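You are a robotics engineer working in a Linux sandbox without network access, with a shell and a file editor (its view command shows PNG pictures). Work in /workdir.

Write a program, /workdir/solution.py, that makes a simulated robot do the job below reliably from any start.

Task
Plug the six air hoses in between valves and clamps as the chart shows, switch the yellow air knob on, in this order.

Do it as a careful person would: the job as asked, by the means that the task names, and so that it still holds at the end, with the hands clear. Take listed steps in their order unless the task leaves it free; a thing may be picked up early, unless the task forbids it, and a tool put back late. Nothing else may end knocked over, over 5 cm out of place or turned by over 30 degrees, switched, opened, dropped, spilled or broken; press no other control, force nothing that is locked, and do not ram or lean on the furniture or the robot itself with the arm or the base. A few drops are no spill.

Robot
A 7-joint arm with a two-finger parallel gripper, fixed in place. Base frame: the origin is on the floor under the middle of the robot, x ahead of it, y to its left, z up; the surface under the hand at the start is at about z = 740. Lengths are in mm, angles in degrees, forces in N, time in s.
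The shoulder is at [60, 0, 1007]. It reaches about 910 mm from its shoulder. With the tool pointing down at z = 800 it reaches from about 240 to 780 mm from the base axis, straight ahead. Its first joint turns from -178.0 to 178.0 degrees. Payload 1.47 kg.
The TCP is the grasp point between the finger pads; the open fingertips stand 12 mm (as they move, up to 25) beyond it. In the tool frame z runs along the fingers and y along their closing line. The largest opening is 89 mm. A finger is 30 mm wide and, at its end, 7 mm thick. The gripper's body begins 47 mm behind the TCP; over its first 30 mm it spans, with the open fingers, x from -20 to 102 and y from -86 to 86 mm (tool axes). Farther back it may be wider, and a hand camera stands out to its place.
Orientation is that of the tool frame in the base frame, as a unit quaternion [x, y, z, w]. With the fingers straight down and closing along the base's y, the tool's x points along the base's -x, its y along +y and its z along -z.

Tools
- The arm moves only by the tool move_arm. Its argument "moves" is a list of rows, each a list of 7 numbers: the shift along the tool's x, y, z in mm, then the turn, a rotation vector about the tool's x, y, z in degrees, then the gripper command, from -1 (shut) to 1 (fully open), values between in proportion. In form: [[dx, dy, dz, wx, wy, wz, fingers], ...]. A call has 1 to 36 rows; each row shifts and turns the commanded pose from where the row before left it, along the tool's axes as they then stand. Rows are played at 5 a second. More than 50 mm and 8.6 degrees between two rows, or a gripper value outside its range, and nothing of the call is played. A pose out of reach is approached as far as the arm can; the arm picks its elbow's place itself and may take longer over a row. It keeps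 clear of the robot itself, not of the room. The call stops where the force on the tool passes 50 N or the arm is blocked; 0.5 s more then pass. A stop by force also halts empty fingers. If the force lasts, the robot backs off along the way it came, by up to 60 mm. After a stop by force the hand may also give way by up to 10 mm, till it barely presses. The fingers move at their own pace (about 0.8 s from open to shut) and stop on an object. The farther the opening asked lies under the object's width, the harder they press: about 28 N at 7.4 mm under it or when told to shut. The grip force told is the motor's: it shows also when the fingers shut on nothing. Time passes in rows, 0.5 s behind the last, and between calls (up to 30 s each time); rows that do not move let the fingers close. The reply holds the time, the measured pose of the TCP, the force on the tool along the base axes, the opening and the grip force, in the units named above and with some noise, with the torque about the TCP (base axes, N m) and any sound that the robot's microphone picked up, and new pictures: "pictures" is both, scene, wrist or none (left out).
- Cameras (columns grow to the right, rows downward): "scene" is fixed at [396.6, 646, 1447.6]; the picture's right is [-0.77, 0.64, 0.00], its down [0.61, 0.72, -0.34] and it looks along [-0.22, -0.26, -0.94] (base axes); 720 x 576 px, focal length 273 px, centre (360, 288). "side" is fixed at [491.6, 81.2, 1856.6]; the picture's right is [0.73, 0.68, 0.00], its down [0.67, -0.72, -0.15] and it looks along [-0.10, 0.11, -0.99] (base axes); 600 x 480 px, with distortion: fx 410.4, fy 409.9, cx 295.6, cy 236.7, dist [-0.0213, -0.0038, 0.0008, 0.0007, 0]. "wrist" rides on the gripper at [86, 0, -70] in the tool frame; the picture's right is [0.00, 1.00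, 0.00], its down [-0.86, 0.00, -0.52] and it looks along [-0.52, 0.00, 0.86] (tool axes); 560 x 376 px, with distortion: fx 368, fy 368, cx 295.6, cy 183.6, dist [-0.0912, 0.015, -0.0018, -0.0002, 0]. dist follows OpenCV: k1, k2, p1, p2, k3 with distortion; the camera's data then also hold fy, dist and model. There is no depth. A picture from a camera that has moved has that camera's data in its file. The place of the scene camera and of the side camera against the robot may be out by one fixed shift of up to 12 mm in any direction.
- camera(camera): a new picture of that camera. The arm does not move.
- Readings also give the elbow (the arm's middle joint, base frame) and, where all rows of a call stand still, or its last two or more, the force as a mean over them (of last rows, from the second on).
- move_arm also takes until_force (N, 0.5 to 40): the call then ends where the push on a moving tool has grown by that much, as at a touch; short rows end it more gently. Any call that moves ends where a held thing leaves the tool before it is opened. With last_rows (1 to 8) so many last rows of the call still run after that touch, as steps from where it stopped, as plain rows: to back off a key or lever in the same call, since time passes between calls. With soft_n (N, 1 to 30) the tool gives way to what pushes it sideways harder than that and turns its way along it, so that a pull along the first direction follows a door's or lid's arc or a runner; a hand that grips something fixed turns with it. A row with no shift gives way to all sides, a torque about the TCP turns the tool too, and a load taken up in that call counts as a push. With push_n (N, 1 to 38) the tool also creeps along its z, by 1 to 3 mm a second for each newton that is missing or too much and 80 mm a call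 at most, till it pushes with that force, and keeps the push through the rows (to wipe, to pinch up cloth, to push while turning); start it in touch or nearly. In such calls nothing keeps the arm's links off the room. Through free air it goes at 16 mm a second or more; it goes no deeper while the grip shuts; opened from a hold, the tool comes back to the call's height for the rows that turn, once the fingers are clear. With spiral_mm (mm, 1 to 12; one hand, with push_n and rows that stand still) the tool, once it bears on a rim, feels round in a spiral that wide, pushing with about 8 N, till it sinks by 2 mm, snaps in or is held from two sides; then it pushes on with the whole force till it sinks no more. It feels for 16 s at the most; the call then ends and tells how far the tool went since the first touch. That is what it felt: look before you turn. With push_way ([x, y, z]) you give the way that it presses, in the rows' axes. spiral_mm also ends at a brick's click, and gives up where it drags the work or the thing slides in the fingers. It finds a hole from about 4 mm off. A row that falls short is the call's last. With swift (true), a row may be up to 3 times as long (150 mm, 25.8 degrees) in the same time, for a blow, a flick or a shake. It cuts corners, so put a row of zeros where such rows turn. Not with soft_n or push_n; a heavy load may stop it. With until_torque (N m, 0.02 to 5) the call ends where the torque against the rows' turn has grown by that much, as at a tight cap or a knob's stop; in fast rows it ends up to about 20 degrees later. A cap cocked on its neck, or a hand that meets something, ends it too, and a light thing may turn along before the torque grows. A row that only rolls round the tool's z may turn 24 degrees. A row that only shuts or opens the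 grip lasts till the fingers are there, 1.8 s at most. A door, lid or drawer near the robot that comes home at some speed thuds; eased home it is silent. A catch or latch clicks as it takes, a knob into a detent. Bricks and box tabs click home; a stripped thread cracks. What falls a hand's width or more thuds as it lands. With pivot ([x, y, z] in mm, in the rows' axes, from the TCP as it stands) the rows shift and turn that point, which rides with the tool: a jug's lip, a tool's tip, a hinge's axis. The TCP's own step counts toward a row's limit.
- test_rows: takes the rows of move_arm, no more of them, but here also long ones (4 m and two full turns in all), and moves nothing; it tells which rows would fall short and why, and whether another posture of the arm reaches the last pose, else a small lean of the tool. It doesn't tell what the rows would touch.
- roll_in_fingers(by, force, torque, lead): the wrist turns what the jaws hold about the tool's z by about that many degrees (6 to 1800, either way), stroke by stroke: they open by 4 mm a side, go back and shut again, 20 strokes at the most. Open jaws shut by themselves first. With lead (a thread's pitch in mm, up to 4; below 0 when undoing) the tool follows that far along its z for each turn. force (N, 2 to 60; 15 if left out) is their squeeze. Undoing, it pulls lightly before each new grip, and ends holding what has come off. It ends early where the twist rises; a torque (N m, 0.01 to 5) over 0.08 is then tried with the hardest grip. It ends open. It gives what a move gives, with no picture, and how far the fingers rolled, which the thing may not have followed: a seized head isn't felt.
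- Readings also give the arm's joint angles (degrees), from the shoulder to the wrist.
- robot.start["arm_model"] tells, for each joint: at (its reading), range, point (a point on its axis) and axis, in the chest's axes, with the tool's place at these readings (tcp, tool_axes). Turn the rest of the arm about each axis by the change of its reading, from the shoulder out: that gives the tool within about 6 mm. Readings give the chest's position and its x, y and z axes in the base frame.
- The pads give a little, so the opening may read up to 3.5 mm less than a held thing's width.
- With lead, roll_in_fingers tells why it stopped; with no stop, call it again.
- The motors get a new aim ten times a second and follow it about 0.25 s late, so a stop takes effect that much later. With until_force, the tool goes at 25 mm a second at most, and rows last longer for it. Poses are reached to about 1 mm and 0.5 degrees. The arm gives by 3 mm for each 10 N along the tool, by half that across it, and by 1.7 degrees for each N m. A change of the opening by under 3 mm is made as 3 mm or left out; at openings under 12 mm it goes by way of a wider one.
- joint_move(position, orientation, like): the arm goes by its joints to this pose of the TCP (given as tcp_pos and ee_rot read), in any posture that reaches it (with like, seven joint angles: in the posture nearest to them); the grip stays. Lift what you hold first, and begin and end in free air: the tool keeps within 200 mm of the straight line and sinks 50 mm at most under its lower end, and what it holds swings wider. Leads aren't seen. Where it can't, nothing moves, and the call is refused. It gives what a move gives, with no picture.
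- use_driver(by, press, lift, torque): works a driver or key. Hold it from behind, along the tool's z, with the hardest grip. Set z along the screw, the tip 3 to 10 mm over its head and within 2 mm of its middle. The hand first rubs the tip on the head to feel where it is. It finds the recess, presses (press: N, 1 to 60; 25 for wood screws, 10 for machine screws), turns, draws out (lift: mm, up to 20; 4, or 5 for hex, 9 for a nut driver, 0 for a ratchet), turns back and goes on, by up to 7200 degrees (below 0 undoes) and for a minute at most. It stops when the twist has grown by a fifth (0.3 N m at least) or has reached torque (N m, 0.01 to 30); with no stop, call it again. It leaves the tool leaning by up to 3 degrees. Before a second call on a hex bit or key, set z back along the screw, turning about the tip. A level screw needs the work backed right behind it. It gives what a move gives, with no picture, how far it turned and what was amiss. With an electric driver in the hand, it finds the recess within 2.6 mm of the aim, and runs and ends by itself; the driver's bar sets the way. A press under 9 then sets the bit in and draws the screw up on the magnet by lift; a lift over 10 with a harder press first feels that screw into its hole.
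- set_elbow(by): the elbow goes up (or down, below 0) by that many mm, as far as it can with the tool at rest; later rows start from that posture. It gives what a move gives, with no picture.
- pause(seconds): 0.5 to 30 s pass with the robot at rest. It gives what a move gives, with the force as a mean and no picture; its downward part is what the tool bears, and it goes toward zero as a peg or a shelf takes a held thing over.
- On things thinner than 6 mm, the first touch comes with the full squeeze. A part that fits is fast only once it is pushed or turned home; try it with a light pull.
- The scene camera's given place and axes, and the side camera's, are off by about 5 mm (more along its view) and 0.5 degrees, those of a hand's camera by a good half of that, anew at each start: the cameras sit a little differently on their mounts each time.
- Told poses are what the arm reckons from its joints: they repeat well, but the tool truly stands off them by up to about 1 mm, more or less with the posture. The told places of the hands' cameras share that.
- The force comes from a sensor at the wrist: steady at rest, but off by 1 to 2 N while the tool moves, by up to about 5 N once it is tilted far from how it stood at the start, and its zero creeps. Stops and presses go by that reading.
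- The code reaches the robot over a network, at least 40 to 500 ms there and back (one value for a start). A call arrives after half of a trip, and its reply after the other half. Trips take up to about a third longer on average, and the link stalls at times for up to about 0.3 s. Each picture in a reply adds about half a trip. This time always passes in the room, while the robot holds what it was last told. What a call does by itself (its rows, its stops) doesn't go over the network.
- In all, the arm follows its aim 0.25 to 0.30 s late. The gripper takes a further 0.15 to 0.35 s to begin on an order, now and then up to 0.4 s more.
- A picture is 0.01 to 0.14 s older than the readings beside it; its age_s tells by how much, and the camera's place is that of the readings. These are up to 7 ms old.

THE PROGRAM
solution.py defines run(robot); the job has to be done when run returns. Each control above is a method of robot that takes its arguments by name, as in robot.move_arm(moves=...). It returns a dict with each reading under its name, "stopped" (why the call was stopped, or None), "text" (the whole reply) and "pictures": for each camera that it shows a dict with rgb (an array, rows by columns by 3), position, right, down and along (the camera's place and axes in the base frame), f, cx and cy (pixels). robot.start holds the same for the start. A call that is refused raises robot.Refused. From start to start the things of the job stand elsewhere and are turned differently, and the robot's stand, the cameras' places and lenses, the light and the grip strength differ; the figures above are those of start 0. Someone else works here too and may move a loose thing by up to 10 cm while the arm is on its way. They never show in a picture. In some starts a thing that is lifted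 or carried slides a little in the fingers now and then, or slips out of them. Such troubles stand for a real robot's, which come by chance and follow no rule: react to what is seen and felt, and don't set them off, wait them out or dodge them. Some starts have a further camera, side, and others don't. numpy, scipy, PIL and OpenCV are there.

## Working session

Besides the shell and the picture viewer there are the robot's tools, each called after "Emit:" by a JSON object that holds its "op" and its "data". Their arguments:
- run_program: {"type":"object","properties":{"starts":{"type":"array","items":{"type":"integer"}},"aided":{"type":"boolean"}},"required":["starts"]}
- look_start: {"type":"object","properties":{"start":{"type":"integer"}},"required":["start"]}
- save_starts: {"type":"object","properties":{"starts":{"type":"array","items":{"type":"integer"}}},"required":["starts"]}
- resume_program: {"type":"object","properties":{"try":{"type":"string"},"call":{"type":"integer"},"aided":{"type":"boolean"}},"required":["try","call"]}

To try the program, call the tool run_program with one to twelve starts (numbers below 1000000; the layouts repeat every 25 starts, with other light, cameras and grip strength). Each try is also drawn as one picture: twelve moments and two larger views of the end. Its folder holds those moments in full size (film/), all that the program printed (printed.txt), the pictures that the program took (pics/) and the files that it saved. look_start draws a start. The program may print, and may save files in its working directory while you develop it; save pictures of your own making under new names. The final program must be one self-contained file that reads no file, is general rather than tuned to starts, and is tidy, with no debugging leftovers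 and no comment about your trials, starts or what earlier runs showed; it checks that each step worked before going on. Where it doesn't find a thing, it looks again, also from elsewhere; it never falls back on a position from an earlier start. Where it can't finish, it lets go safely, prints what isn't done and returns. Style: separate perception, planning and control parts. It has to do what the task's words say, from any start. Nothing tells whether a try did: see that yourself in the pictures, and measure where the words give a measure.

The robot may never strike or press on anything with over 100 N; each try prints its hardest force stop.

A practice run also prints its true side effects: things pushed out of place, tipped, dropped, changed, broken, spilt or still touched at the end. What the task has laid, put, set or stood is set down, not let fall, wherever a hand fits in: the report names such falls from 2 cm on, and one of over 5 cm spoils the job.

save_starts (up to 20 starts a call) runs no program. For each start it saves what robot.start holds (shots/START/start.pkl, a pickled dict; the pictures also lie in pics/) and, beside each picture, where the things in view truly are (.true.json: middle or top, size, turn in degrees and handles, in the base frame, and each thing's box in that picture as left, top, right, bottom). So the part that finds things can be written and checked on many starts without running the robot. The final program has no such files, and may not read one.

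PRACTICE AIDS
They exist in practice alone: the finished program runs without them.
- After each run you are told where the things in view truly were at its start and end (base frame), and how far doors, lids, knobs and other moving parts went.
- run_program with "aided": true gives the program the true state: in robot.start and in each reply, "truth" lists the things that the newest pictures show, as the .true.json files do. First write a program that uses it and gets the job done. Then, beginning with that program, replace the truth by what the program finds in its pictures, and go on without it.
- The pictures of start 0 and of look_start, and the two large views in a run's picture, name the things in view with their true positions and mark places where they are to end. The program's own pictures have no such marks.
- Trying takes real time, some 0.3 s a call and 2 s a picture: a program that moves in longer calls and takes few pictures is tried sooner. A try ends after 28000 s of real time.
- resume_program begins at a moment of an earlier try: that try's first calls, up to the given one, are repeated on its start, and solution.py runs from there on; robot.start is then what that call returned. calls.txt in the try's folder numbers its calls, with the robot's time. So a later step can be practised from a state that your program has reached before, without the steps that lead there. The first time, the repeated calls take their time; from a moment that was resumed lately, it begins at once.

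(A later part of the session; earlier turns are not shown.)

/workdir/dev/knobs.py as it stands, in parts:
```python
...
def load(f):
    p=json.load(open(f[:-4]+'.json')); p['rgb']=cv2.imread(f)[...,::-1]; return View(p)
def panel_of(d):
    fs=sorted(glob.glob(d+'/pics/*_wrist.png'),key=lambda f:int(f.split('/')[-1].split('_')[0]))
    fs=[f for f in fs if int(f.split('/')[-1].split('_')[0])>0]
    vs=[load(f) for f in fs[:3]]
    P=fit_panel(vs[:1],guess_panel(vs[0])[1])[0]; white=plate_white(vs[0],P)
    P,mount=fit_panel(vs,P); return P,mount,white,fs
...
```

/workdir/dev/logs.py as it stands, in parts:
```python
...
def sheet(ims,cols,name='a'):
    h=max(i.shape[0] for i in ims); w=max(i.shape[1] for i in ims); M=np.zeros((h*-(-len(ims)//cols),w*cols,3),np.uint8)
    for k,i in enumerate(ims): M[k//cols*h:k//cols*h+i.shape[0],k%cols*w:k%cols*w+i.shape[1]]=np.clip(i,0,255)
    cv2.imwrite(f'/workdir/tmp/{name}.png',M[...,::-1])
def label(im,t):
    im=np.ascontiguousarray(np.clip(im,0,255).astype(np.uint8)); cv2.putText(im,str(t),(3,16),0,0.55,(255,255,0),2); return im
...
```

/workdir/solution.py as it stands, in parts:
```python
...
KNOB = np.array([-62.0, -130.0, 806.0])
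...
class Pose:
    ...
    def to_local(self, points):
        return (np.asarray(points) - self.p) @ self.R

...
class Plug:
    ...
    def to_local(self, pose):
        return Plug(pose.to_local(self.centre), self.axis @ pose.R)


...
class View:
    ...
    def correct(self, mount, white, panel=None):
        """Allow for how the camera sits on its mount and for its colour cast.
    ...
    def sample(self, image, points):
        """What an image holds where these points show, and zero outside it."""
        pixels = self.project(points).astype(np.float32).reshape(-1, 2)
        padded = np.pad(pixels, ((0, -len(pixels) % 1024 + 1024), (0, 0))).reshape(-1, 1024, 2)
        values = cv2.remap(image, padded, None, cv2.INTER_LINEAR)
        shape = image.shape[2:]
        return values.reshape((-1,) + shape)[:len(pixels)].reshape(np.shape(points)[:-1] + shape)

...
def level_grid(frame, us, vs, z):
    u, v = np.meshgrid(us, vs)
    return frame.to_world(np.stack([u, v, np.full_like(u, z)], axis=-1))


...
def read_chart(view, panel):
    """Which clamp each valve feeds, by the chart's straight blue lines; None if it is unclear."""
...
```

Emit:
{"op": "run_program", "data": {"starts": [409,509,503,505,507,510,512,514,518,521,508,506]}}

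```text
start 409: the program ran to its end; ended at 1509 s after 630 calls; force stops 0; side effects: none; picture: runs/051_start409/film.png
truly, at the start (base frame, mm): blue air hose middle [52.0, 514.0, 744.0]; blue hose plug middle [114.0, 416.0, 748.0], turned -79.0 degrees; blue hose plug middle [150.0, 453.0, 748.0], turned 0.0 degrees; blue air hose middle [153.0, 641.0, 744.0]; blue hose plug middle [182.0, 530.0, 748.0], turned -112.0 degrees; blue hose plug middle [228.0, 552.0, 748.0], turned -12.0 degrees; blue air hose middle [248.0, 665.0, 744.0]; blue hose plug middle [310.0, 566.0, 748.0], turned -52.0 degrees; blue hose plug middle [345.0, 604.0, 748.0], turned 4.0 degrees; red air hose middle [554.0, -2.0, 746.0]; red hose plug middle [447.0, 50.0, 748.0], turned -123.0 degrees; red hose plug middle [481.0, 80.0, 748.0], turned -107.0 degrees; red air hose middle [598.0, 58.0, 747.0]; red hose plug middle [524.0, 139.0, 749.0], turned 59.0 degrees; red hose plug middle [555.0, 170.0, 748.0], turned 19.0 degrees; red air hose middle [782.0, 188.0, 744.0]
truly, at the end (base frame, mm): blue air hose middle [381.0, 366.0, 903.0]; blue hose plug middle [345.0, 341.0, 799.0], turned -149.0 degrees; blue hose plug middle [424.0, 354.0, 797.0], turned 99.0 degrees; blue air hose middle [372.0, 377.0, 908.0]; blue hose plug middle [345.0, 433.0, 797.0], turned -75.0 degrees; blue hose plug middle [378.0, 308.0, 799.0], turned 48.0 degrees; blue air hose middle [471.0, 261.0, 906.0]; blue hose plug middle [503.0, 275.0, 798.0], turned 32.0 degrees; blue hose plug middle [412.0, 273.0, 799.0], turned -29.0 degrees; red air hose middle [360.0, 384.0, 898.0]; red hose plug middle [352.0, 281.0, 800.0], turned -49.0 degrees; red hose plug middle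 [394.0, 482.0, 797.0], turned -80.0 degrees; red air hose middle [478.0, 276.0, 892.0]; red hose plug middle [386.0, 247.0, 799.0], turned -48.0 degrees; red hose plug middle [553.0, 324.0, 797.0], turned 103.0 degrees; red air hose middle [409.0, 352.0, 901.0]
Setback at the red hose 3-C: the arm was stopped: stopped in row 5: the held thing left the tool; the commanded pose is now the measured one
Done: six hoses are plugged in and the air is on.

start 509: the program ran to its end; ended at 1324 s after 592 calls; force stops 0; side effects: none; picture: runs/051_start509/film.png
truly, at the start (base frame, mm): blue air hose middle [52.0, 514.0, 744.0]; blue hose plug middle [114.0, 416.0, 748.0], turned -79.0 degrees; blue hose plug middle [150.0, 453.0, 748.0], turned 0.0 degrees; blue air hose middle [153.0, 641.0, 744.0]; blue hose plug middle [182.0, 530.0, 748.0], turned -112.0 degrees; blue hose plug middle [228.0, 552.0, 748.0], turned -12.0 degrees; blue air hose middle [248.0, 665.0, 744.0]; blue hose plug middle [310.0, 566.0, 748.0], turned -52.0 degrees; blue hose plug middle [345.0, 604.0, 748.0], turned 4.0 degrees; red air hose middle [554.0, -2.0, 746.0]; red hose plug middle [447.0, 50.0, 748.0], turned -123.0 degrees; red hose plug middle [481.0, 80.0, 748.0], turned -107.0 degrees; red air hose middle [598.0, 58.0, 747.0]; red hose plug middle [524.0, 139.0, 749.0], turned 59.0 degrees; red hose plug middle [555.0, 170.0, 748.0], turned 19.0 degrees; red air hose middle [782.0, 188.0, 744.0]
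truly, at the end (base frame, mm): blue air hose middle [392.0, 356.0, 909.0]; blue hose plug middle [345.0, 342.0, 799.0], turned -148.0 degrees; blue hose plug middle [424.0, 354.0, 797.0], turned 98.0 degrees; blue air hose middle [359.0, 372.0, 908.0]; blue hose plug middle [345.0, 433.0, 797.0], turned -59.0 degrees; blue hose plug middle [378.0, 308.0, 799.0], turned 83.0 degrees; blue air hose middle [469.0, 290.0, 903.0]; blue hose plug middle [503.0, 275.0, 798.0], turned 31.0 degrees; blue hose plug middle [412.0, 274.0, 799.0], turned -9.0 degrees; red air hose middle [358.0, 386.0, 895.0]; red hose plug middle [352.0, 281.0, 800.0], turned -48.0 degrees; red hose plug middle [394.0, 482.0, 797.0], turned -76.0 degrees; red air hose middle [467.0, 286.0, 891.0]; red hose plug middle [386.0, 247.0, 799.0], turned -56.0 degrees; red hose plug middle [553.0, 324.0, 797.0], turned -38.0 degrees; red air hose middle [411.0, 349.0, 900.0]
Done: six hoses are plugged in and the air is on.

start 503: the program ran to its end; ended at 1468 s after 622 calls; force stops 0; side effects: none; picture: runs/051_start503/film.png
truly, at the start (base frame, mm): blue air hose middle [157.0, 427.0, 744.0]; blue hose plug middle [196.0, 319.0, 748.0], turned -92.0 degrees; blue hose plug middle [240.0, 347.0, 748.0], turned -13.0 degrees; blue air hose middle [239.0, 529.0, 744.0]; blue hose plug middle [275.0, 419.0, 748.0], turned -94.0 degrees; blue hose plug middle [319.0, 445.0, 748.0], turned -15.0 degrees; blue air hose middle [277.0, 620.0, 744.0]; blue hose plug middle [328.0, 516.0, 748.0], turned -86.0 degrees; blue hose plug middle [368.0, 549.0, 748.0], turned -7.0 degrees; red air hose middle [651.0, -67.0, 744.0]; red hose plug middle [555.0, -2.0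, 748.0], turned -1.0 degrees; red hose plug middle [593.0, 33.0, 748.0], turned -88.0 degrees; red air hose middle [721.0, -23.0, 749.0]; red hose plug middle [645.0, 53.0, 750.0], turned -167.0 degrees; red hose plug middle [688.0, 83.0, 749.0], turned -160.0 degrees; red air hose middle [736.0, 51.0, 747.0]
truly, at the end (base frame, mm): blue air hose middle [436.0, 301.0, 908.0]; blue hose plug middle [416.0, 362.0, 797.0], turned -74.0 degrees; blue hose plug middle [449.0, 237.0, 799.0], turned 31.0 degrees; blue air hose middle [465.0, 281.0, 909.0]; blue hose plug middle [415.0, 271.0, 799.0], turned -149.0 degrees; blue hose plug middle [495.0, 283.0, 797.0], turned 84.0 degrees; blue air hose middle [537.0, 217.0, 902.0]; blue hose plug middle [574.0, 204.0, 797.0], turned 58.0 degrees; blue hose plug middle [483.0, 203.0, 799.0], turned 13.0 degrees; red air hose middle [484.0, 273.0, 897.0]; red hose plug middle [388.0, 244.0, 799.0], turned -91.0 degrees; red hose plug middle [544.0, 332.0, 797.0], turned 129.0 degrees; red air hose middle [544.0, 213.0, 892.0]; red hose plug middle [624.0, 253.0, 797.0], turned 151.0 degrees; red hose plug middle [457.0, 176.0, 799.0], turned 126.0 degrees; red air hose middle [439.0, 315.0, 900.0]
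Done: six hoses are plugged in and the air is on.

start 505: the program ran to its end; ended at 1423 s after 617 calls; force stops 0; side effects: none; picture: runs/051_start505/film.png
truly, at the start (base frame, mm): blue air hose middle [52.0, 543.0, 744.0]; blue hose plug middle [139.0, 467.0, 748.0], turned -63.0 degrees; blue hose plug middle [164.0, 512.0, 748.0], turned 16.0 degrees; blue air hose middle [150.0, 652.0, 744.0]; blue hose plug middle [214.0, 555.0, 748.0], turned -79.0 degrees; blue hose plug middle [250.0, 592.0, 748.0], turned 0.0 degrees; blue air hose middle [243.0, 724.0, 744.0]; blue hose plug middle [283.0, 615.0, 748.0], turned -92.0 degrees; blue hose plug middle [326.0, 643.0, 748.0], turned -13.0 degrees; red air hose middle [527.0, 3.0, 744.0]; red hose plug middle [477.0, 108.0, 748.0], turned -137.0 degrees; red hose plug middle [528.0, 119.0, 748.0], turned -147.0 degrees; red air hose middle [693.0, 146.0, 744.0]; red hose plug middle [588.0, 196.0, 748.0], turned 8.0 degrees; red hose plug middle [620.0, 236.0, 748.0], turned -79.0 degrees; red air hose middle [755.0, 262.0, 744.0]
truly, at the end (base frame, mm): blue air hose middle [388.0, 419.0, 908.0]; blue hose plug middle [345.0, 412.0, 799.0], turned -164.0 degrees; blue hose plug middle [424.0, 424.0, 797.0], turned 147.0 degrees; blue air hose middle [391.0, 444.0, 893.0]; blue hose plug middle [378.0, 379.0, 799.0], turned 100.0 degrees; blue hose plug middle [345.0, 503.0, 797.0], turned 29.0 degrees; blue air hose middle [466.0, 363.0, 901.0]; blue hose plug middle [503.0, 345.0, 797.0], turned 61.0 degrees; blue hose plug middle [412.0, 344.0, 799.0], turned 15.0 degrees; red air hose middle [421.0, 414.0, 887.0]; red hose plug middle [474.0, 474.0, 797.0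], turned -64.0 degrees; red hose plug middle [318.0, 386.0, 800.0], turned 138.0 degrees; red air hose middle [466.0, 360.0, 892.0]; red hose plug middle [386.0, 318.0, 799.0], turned -59.0 degrees; red hose plug middle [553.0, 394.0, 797.0], turned -38.0 degrees; red air hose middle [353.0, 457.0, 889.0]
Setback at the red hose 1-B: the fingers met something
Done: six hoses are plugged in and the air is on.

start 507: the program ran to its end; ended at 1396 s after 604 calls; force stops 0; side effects: none; picture: runs/051_start507/film.png
truly, at the start (base frame, mm): blue air hose middle [143.0, 580.0, 744.0]; blue hose plug middle [162.0, 466.0, 748.0], turned -67.0 degrees; blue hose plug middle [210.0, 486.0, 748.0], turned -15.0 degrees; blue air hose middle [183.0, 659.0, 745.0]; blue hose plug middle [250.0, 571.0, 748.0], turned 140.0 degrees; blue hose plug middle [274.0, 602.0, 749.0], turned 169.0 degrees; blue air hose middle [306.0, 736.0, 744.0]; blue hose plug middle [333.0, 623.0, 748.0], turned -98.0 degrees; blue hose plug middle [379.0, 646.0, 748.0], turned -19.0 degrees; red air hose middle [597.0, -20.0, 744.0]; red hose plug middle [527.0, 73.0, 748.0], turned -20.0 degrees; red hose plug middle [575.0, 94.0, 748.0], turned -107.0 degrees; red air hose middle [635.0, 86.0, 744.0]; red hose plug middle [541.0, 154.0, 748.0], turned -3.0 degrees; red hose plug middle [581.0, 188.0, 748.0], turned -90.0 degrees; red air hose middle [742.0, 186.0, 744.0]
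truly, at the end (base frame, mm): blue air hose middle [433.0, 383.0, 906.0]; blue hose plug middle [460.0, 389.0, 797.0], turned -33.0 degrees; blue hose plug middle [380.0, 377.0, 799.0], turned 61.0 degrees; blue air hose middle [417.0, 407.0, 896.0]; blue hose plug middle [381.0, 468.0, 797.0], turned -138.0 degrees; blue hose plug middle [413.0, 343.0, 800.0], turned -97.0 degrees; blue air hose middle [501.0, 323.0, 903.0]; blue hose plug middle [539.0, 310.0, 797.0], turned 51.0 degrees; blue hose plug middle [448.0, 309.0, 799.0], turned 10.0 degrees; red air hose middle [447.0, 385.0, 896.0]; red hose plug middle [353.0, 350.0, 799.0], turned -81.0 degrees; red hose plug middle [509.0, 439.0, 798.0], turned 142.0 degrees; red air hose middle [406.0, 418.0, 896.0]; red hose plug middle [387.0, 316.0, 799.0], turned -50.0 degrees; red hose plug middle [430.0, 517.0, 797.0], turned -73.0 degrees; red air hose middle [503.0, 320.0, 889.0]
Done: six hoses are plugged in and the air is on.

start 510: the program ran to its end; ended at 1334 s after 626 calls; force stops 0; side effects: none; picture: runs/051_start510/film.png
truly, at the start (base frame, mm): blue air hose middle [162.0, 549.0, 744.0]; blue hose plug middle [186.0, 436.0, 748.0], turned -100.0 degrees; blue hose plug middle [233.0, 457.0, 748.0], turned -21.0 degrees; blue air hose middle [263.0, 626.0, 744.0]; blue hose plug middle [273.0, 510.0, 748.0], turned -106.0 degrees; blue hose plug middle [323.0, 527.0, 748.0], turned -27.0 degrees; blue air hose middle [328.0, 722.0, 744.0]; blue hose plug middle [337.0, 607.0, 748.0], turned -108.0 degrees; blue hose plug middle [386.0, 622.0, 748.0], turned -28.0 degrees; red air hose middle [646.0, 44.0, 744.0]; red hose plug middle [562.0, 125.0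, 748.0], turned -11.0 degrees; red hose plug middle [606.0, 153.0, 748.0], turned -97.0 degrees; red air hose middle [750.0, 114.0, 744.0]; red hose plug middle [654.0, 179.0, 748.0], turned -1.0 degrees; red hose plug middle [692.0, 214.0, 748.0], turned -88.0 degrees; red air hose middle [813.0, 170.0, 744.0]
truly, at the end (base frame, mm): blue air hose middle [490.0, 403.0, 899.0]; blue hose plug middle [530.0, 389.0, 797.0], turned 126.0 degrees; blue hose plug middle [451.0, 377.0, 799.0], turned 66.0 degrees; blue air hose middle [492.0, 419.0, 902.0]; blue hose plug middle [451.0, 468.0, 797.0], turned -42.0 degrees; blue hose plug middle [484.0, 343.0, 799.0], turned -32.0 degrees; blue air hose middle [571.0, 324.0, 902.0]; blue hose plug middle [609.0, 310.0, 797.0], turned 54.0 degrees; blue hose plug middle [518.0, 309.0, 799.0], turned 11.0 degrees; red air hose middle [504.0, 380.0, 888.0]; red hose plug middle [424.0, 350.0, 799.0], turned -88.0 degrees; red hose plug middle [580.0, 438.0, 797.0], turned -50.0 degrees; red air hose middle [470.0, 419.0, 892.0]; red hose plug middle [458.0, 316.0, 799.0], turned -49.0 degrees; red hose plug middle [501.0, 518.0, 797.0], turned -46.0 degrees; red air hose middle [574.0, 321.0, 890.0]
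Setback at the blue hose 1-B: the arm was stopped: stopped in row 7: the held thing left the tool; the commanded pose is now the measured one
Done: six hoses are plugged in and the air is on.

start 512: the program ran to its end; ended at 1386 s after 614 calls; force stops 0; side effects: none; picture: runs/051_start512/film.png
truly, at the start (base frame, mm): blue air hose middle [71.0, 511.0, 745.0]; blue hose plug middle [115.0, 406.0, 748.0], turned -133.0 degrees; blue hose plug middle [153.0, 430.0, 748.0], turned -145.0 degrees; blue air hose middle [88.0, 552.0, 746.0]; blue hose plug middle [188.0, 505.0, 749.0], turned -176.0 degrees; blue hose plug middle [196.0, 519.0, 748.0], turned -76.0 degrees; blue air hose middle [189.0, 604.0, 744.0]; blue hose plug middle [288.0, 544.0, 748.0], turned -54.0 degrees; blue hose plug middle [305.0, 593.0, 748.0], turned 26.0 degrees; red air hose middle [513.0, -18.0, 744.0]; red hose plug middle [447.0, 77.0, 748.0], turned -23.0 degrees; red hose plug middle [495.0, 97.0, 748.0], turned -109.0 degrees; red air hose middle [679.0, 66.0, 744.0]; red hose plug middle [573.0, 114.0, 748.0], turned 9.0 degrees; red hose plug middle [604.0, 155.0, 748.0], turned -78.0 degrees; red air hose middle [787.0, 163.0, 744.0]
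truly, at the end (base frame, mm): blue air hose middle [357.0, 373.0, 908.0]; blue hose plug middle [345.0, 433.0, 797.0], turned -69.0 degrees; blue hose plug middle [378.0, 308.0, 799.0], turned 90.0 degrees; blue air hose middle [458.0, 296.0, 901.0]; blue hose plug middle [503.0, 274.0, 797.0], turned 60.0 degrees; blue hose plug middle [412.0, 273.0, 799.0], turned 42.0 degrees; blue air hose middle [392.0, 355.0, 910.0]; blue hose plug middle [345.0, 342.0, 800.0], turned -150.0 degrees; blue hose plug middle [424.0, 354.0, 797.0], turned 80.0 degrees; red air hose middle [414.0, 341.0, 893.0]; red hose plug middle [318.0, 315.0, 800.0], turned -77.0 degrees; red hose plug middle [474.0, 403.0, 797.0], turned 130.0 degrees; red air hose middle [362.0, 388.0, 900.0]; red hose plug middle [352.0, 281.0, 800.0], turned -89.0 degrees; red hose plug middle [394.0, 482.0, 798.0], turned -138.0 degrees; red air hose middle [486.0, 264.0, 882.0]
Done: six hoses are plugged in and the air is on.

start 514: the program ran to its end; ended at 1361 s after 584 calls; force stops 0; side effects: none; picture: runs/051_start514/film.png
truly, at the start (base frame, mm): blue air hose middle [216.0, 436.0, 744.0]; blue hose plug middle [279.0, 339.0, 748.0], turned -78.0 degrees; blue hose plug middle [315.0, 376.0, 748.0], turned -17.0 degrees; blue air hose middle [264.0, 495.0, 744.0]; blue hose plug middle [336.0, 403.0, 748.0], turned -50.0 degrees; blue hose plug middle [368.0, 444.0, 748.0], turned 5.0 degrees; blue air hose middle [321.0, 577.0, 744.0]; blue hose plug middle [415.0, 508.0, 748.0], turned -58.0 degrees; blue hose plug middle [435.0, 556.0, 748.0], turned 21.0 degrees; red air hose middle [671.0, -119.0, 744.0]; red hose plug middle [582.0, -45.0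, 748.0], turned -7.0 degrees; red hose plug middle [624.0, -13.0, 748.0], turned -93.0 degrees; red air hose middle [757.0, -61.0, 744.0]; red hose plug middle [682.0, 28.0, 748.0], turned -17.0 degrees; red hose plug middle [729.0, 51.0, 748.0], turned -104.0 degrees; red air hose middle [852.0, 59.0, 744.0]
truly, at the end (base frame, mm): blue air hose middle [608.0, 215.0, 903.0]; blue hose plug middle [645.0, 204.0, 797.0], turned 32.0 degrees; blue hose plug middle [554.0, 203.0, 799.0], turned 33.0 degrees; blue air hose middle [538.0, 293.0, 897.0]; blue hose plug middle [566.0, 283.0, 798.0], turned 143.0 degrees; blue hose plug middle [486.0, 271.0, 799.0], turned 73.0 degrees; blue air hose middle [528.0, 307.0, 901.0]; blue hose plug middle [487.0, 362.0, 798.0], turned -73.0 degrees; blue hose plug middle [520.0, 237.0, 800.0], turned -34.0 degrees; red air hose middle [542.0, 296.0, 902.0]; red hose plug middle [615.0, 332.0, 798.0], turned -165.0 degrees; red hose plug middle [459.0, 244.0, 799.0], turned 144.0 degrees; red air hose middle [512.0, 313.0, 895.0]; red hose plug middle [493.0, 210.0, 799.0], turned -51.0 degrees; red hose plug middle [536.0, 411.0, 798.0], turned -68.0 degrees; red air hose middle [610.0, 213.0, 887.0]
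Done: six hoses are plugged in and the air is on.

start 518: the program ran to its end; ended at 1705 s after 682 calls; force stops 0; side effects: none; picture: runs/051_start518/film.png
truly, at the start (base frame, mm): blue air hose middle [172.0, 430.0, 744.0]; blue hose plug middle [224.0, 330.0, 748.0], turned -69.0 degrees; blue hose plug middle [267.0, 359.0, 748.0], turned -15.0 degrees; blue air hose middle [229.0, 515.0, 744.0]; blue hose plug middle [289.0, 414.0, 748.0], turned -82.0 degrees; blue hose plug middle [324.0, 452.0, 748.0], turned 2.0 degrees; blue air hose middle [293.0, 592.0, 744.0]; blue hose plug middle [377.0, 513.0, 748.0], turned -65.0 degrees; blue hose plug middle [403.0, 557.0, 748.0], turned 14.0 degrees; red air hose middle [651.0, -46.0, 744.0]; red hose plug middle [539.0, -19.0, 748.0], turned 19.0 degrees; red hose plug middle [562.0, 28.0, 748.0], turned -67.0 degrees; red air hose middle [717.0, 22.0, 744.0]; red hose plug middle [613.0, 73.0, 748.0], turned 7.0 degrees; red hose plug middle [646.0, 113.0, 748.0], turned -80.0 degrees; red air hose middle [789.0, 67.0, 744.0]
truly, at the end (base frame, mm): blue air hose middle [531.0, 230.0, 899.0]; blue hose plug middle [574.0, 204.0, 797.0], turned 66.0 degrees; blue hose plug middle [483.0, 203.0, 800.0], turned 36.0 degrees; blue air hose middle [437.0, 306.0, 900.0]; blue hose plug middle [415.0, 271.0, 799.0], turned -147.0 degrees; blue hose plug middle [495.0, 283.0, 797.0], turned 128.0 degrees; blue air hose middle [452.0, 303.0, 905.0]; blue hose plug middle [416.0, 362.0, 797.0], turned -69.0 degrees; blue hose plug middle [449.0, 237.0, 799.0], turned -27.0 degrees; red air hose middle [434.0, 322.0, 891.0]; red hose plug middle [422.0, 210.0, 799.0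], turned -42.0 degrees; red hose plug middle [465.0, 411.0, 797.0], turned -177.0 degrees; red air hose middle [487.0, 267.0, 888.0]; red hose plug middle [388.0, 244.0, 799.0], turned -65.0 degrees; red hose plug middle [544.0, 332.0, 797.0], turned 148.0 degrees; red air hose middle [534.0, 223.0, 896.0]
Setback at the red hose 2-A: the loose plug stands where it cannot be taken
Setback at the red hose 2-A: the fingers met something
Done: six hoses are plugged in and the air is on.

start 521: the program ran to its end; ended at 1482 s after 618 calls; force stops 0; side effects: none; picture: runs/051_start521/film.png
truly, at the start (base frame, mm): blue air hose middle [113.0, 501.0, 744.0]; blue hose plug middle [207.0, 433.0, 748.0], turned -44.0 degrees; blue hose plug middle [228.0, 480.0, 748.0], turned 23.0 degrees; blue air hose middle [245.0, 655.0, 746.0]; blue hose plug middle [254.0, 544.0, 748.0], turned 12.0 degrees; blue hose plug middle [271.0, 545.0, 749.0], turned 16.0 degrees; blue air hose middle [275.0, 694.0, 745.0]; blue hose plug middle [349.0, 607.0, 748.0], turned -114.0 degrees; blue hose plug middle [373.0, 635.0, 748.0], turned -132.0 degrees; red air hose middle [654.0, -9.0, 744.0]; red hose plug middle [573.0, 74.0, 748.0], turned -13.0 degrees; red hose plug middle [617.0, 101.0, 748.0], turned -99.0 degrees; red air hose middle [780.0, 109.0, 745.0]; red hose plug middle [669.0, 145.0, 748.0], turned -117.0 degrees; red hose plug middle [692.0, 181.0, 748.0], turned -103.0 degrees; red air hose middle [807.0, 149.0, 746.0]
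truly, at the end (base frame, mm): blue air hose middle [492.0, 406.0, 898.0]; blue hose plug middle [530.0, 389.0, 797.0], turned 128.0 degrees; blue hose plug middle [451.0, 377.0, 800.0], turned 76.0 degrees; blue air hose middle [574.0, 324.0, 902.0]; blue hose plug middle [609.0, 310.0, 797.0], turned 32.0 degrees; blue hose plug middle [518.0, 309.0, 799.0], turned 12.0 degrees; blue air hose middle [492.0, 413.0, 904.0]; blue hose plug middle [451.0, 468.0, 797.0], turned -59.0 degrees; blue hose plug middle [484.0, 343.0, 799.0], turned 28.0 degrees; red air hose middle [505.0, 391.0, 889.0]; red hose plug middle [424.0, 350.0, 800.0], turned -90.0 degrees; red hose plug middle [580.0, 438.0, 797.0], turned -52.0 degrees; red air hose middle [474.0, 420.0, 892.0]; red hose plug middle [458.0, 317.0, 800.0], turned -48.0 degrees; red hose plug middle [501.0, 517.0, 797.0], turned -45.0 degrees; red air hose middle [575.0, 321.0, 891.0]
Setback at the blue hose 3-C: the hose is not where it was seen
Done: six hoses are plugged in and the air is on.

start 508: the program ran to its end; ended at 1321 s after 579 calls; force stops 0; side effects: none; picture: runs/051_start508/film.png
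truly, at the start (base frame, mm): blue air hose middle [3.0, 573.0, 744.0]; blue hose plug middle [46.0, 466.0, 748.0], turned -90.0 degrees; blue hose plug middle [89.0, 495.0, 748.0], turned -11.0 degrees; blue air hose middle [114.0, 672.0, 746.0]; blue hose plug middle [105.0, 555.0, 748.0], turned 5.0 degrees; blue hose plug middle [157.0, 565.0, 749.0], turned 17.0 degrees; blue air hose middle [146.0, 687.0, 765.0]; blue hose plug middle [243.0, 633.0, 749.0], turned -121.0 degrees; blue hose plug middle [250.0, 652.0, 747.0], turned -112.0 degrees; red air hose middle [522.0, -29.0, 744.0]; red hose plug middle [432.0, 44.0, 748.0], turned -6.0 degrees; red hose plug middle [473.0, 76.0, 748.0], turned -93.0 degrees; red air hose middle [582.0, 98.0, 744.0]; red hose plug middle [515.0, 192.0, 748.0], turned -21.0 degrees; red hose plug middle [562.0, 212.0, 748.0], turned -108.0 degrees; red air hose middle [691.0, 188.0, 744.0]
truly, at the end (base frame, mm): blue air hose middle [356.0, 392.0, 908.0]; blue hose plug middle [309.0, 377.0, 800.0], turned -149.0 degrees; blue hose plug middle [389.0, 389.0, 797.0], turned 156.0 degrees; blue air hose middle [327.0, 409.0, 909.0]; blue hose plug middle [310.0, 468.0, 797.0], turned -42.0 degrees; blue hose plug middle [343.0, 343.0, 799.0], turned 83.0 degrees; blue air hose middle [433.0, 326.0, 902.0]; blue hose plug middle [468.0, 310.0, 797.0], turned 48.0 degrees; blue hose plug middle [377.0, 309.0, 799.0], turned -8.0 degrees; red air hose middle [328.0, 420.0, 895.0]; red hose plug middle [316.0, 317.0, 800.0], turned -47.0 degrees; red hose plug middle [359.0, 517.0, 797.0], turned -65.0 degrees; red air hose middle [377.0, 382.0, 896.0]; red hose plug middle [282.0, 350.0, 799.0], turned -77.0 degrees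; red hose plug middle [438.0, 438.0, 797.0], turned 145.0 degrees; red air hose middle [434.0, 321.0, 895.0]
Done: six hoses are plugged in and the air is on.

start 506: the program ran to its end; ended at 1506 s after 690 calls; force stops 0; side effects: none; picture: runs/051_start506/film.png
truly, at the start (base frame, mm): blue air hose middle [118.0, 480.0, 746.0]; blue hose plug middle [155.0, 370.0, 748.0], turned 23.0 degrees; blue hose plug middle [195.0, 396.0, 749.0], turned 46.0 degrees; blue air hose middle [154.0, 540.0, 746.0]; blue hose plug middle [241.0, 467.0, 748.0], turned -103.0 degrees; blue hose plug middle [264.0, 503.0, 748.0], turned -116.0 degrees; blue air hose middle [344.0, 668.0, 744.0]; blue hose plug middle [345.0, 553.0, 748.0], turned -112.0 degrees; blue hose plug middle [395.0, 564.0, 748.0], turned -32.0 degrees; red air hose middle [524.0, -87.0, 742.0]; red hose plug middle [465.0, 13.0, 748.0], turned -163.0 degrees; red hose plug middle [514.0, 28.0, 748.0], turned -156.0 degrees; red air hose middle [731.0, 33.0, 746.0]; red hose plug middle [620.0, 64.0, 748.0], turned -100.0 degrees; red hose plug middle [633.0, 77.0, 749.0], turned -128.0 degrees; red air hose middle [794.0, 72.0, 746.0]
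truly, at the end (base frame, mm): blue air hose middle [415.0, 338.0, 906.0]; blue hose plug middle [381.0, 397.0, 798.0], turned -77.0 degrees; blue hose plug middle [413.0, 272.0, 799.0], turned 34.0 degrees; blue air hose middle [422.0, 318.0, 909.0]; blue hose plug middle [380.0, 306.0, 799.0], turned -157.0 degrees; blue hose plug middle [460.0, 318.0, 797.0], turned 143.0 degrees; blue air hose middle [506.0, 250.0, 902.0]; blue hose plug middle [538.0, 239.0, 797.0], turned 25.0 degrees; blue hose plug middle [448.0, 238.0, 799.0], turned -14.0 degrees; red air hose middle [445.0, 312.0, 899.0]; red hose plug middle [353.0, 279.0, 800.0], turned -98.0 degrees; red hose plug middle [509.0, 368.0, 797.0], turned 128.0 degrees; red air hose middle [509.0, 245.0, 893.0]; red hose plug middle [588.0, 288.0, 797.0], turned 140.0 degrees; red hose plug middle [421.0, 212.0, 800.0], turned 130.0 degrees; red air hose middle [392.0, 349.0, 894.0]
Setback at the blue hose 1-B: the arm was stopped: stopped in row 5: the held thing left the tool; the commanded pose is now the measured one
Setback at the red hose 3-C: the loose plug stands where it cannot be taken
Done: six hoses are plugged in and the air is on.
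```

```bash
cd /workdir/dev; cp ../solution.py ../solution_051.py.bak; cmp ../solution.py ../runs/051_start506/solution.py && echo same; cat ends.py; cat > t74.py <<'E'
from knobs import *
ims=[];knob=[];charts=[]
for d in sorted(glob.glob('/workdir/runs/051_*')):
    P,mount,white,fs=panel_of(d); n=d.split('start')[1]
    def V(f):
        v=load(f); v.correct(mount,white,P); return v
    v=V(fs[-4]); t=np.arange(-45,45,0.4); g=level_grid(P,KNOB[0]+t,KNOB[1]-t,KNOB[2])
    knob.append(label(v.sample(v.rgb,g).copy(),n))
    ch=read_chart(V(fs[3]),P); print(n,ch)
    last=[V(f) for f in fs[-3:]]
    best=max(last,key=lambda v:-P.to_local(v.eye.p)[1]*0+P.to_local(v.eye.p)[0]*-1)
    ims.append((n,V(fs[3]).rgb,[l.rgb for l in last]))
sheet(knob,6,'knob')
for k in range(3):
    sheet([label(cv2.resize(im,None,fx=.85,fy=.85,interpolation=cv2.INTER_AREA),n) for n,c,l in ims[4*k:4*k+4] for im in [c]+l],4,f'end{k}')
E
python3 t74.py
```

```text
same
import sys,glob,cv2,numpy as np
ds=sorted(glob.glob('/workdir/runs/%s_*'%sys.argv[1]))
ims=[]
for d in ds:
    im=cv2.imread(d+'/film.png'); c=im[600:1000,660:1260].copy(); cv2.putText(c,d.split('start')[1],(3,20),0,0.7,(0,255,255),2); ims.append(c)
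for n,k in enumerate(range(0,len(ims),6)):
    part=ims[k:k+6]; part+=[np.zeros_like(ims[0])]*(6-len(part))
    cv2.imwrite('/workdir/tmp/end%d.png'%n,np.vstack([np.hstack(part[:3]),np.hstack(part[3:])]))
409 {'1': 'B', '2': 'A', '3': 'C'}
503 {'1': 'B', '2': 'A', '3': 'C'}
505 {'1': 'B', '2': 'A', '3': 'C'}
506 {'1': 'B', '2': 'A', '3': 'C'}
507 {'1': 'B', '2': 'A', '3': 'C'}
508 {'1': 'B', '2': 'A', '3': 'C'}
509 {'1': 'B', '2': 'A', '3': 'C'}
510 {'1': 'B', '2': 'A', '3': 'C'}
512 {'1': 'B', '2': 'A', '3': 'C'}
514 {'1': 'B', '2': 'A', '3': 'C'}
518 {'1': 'B', '2': 'A', '3': 'C'}
521 {'1': 'B', '2': 'A', '3': 'C'}
```

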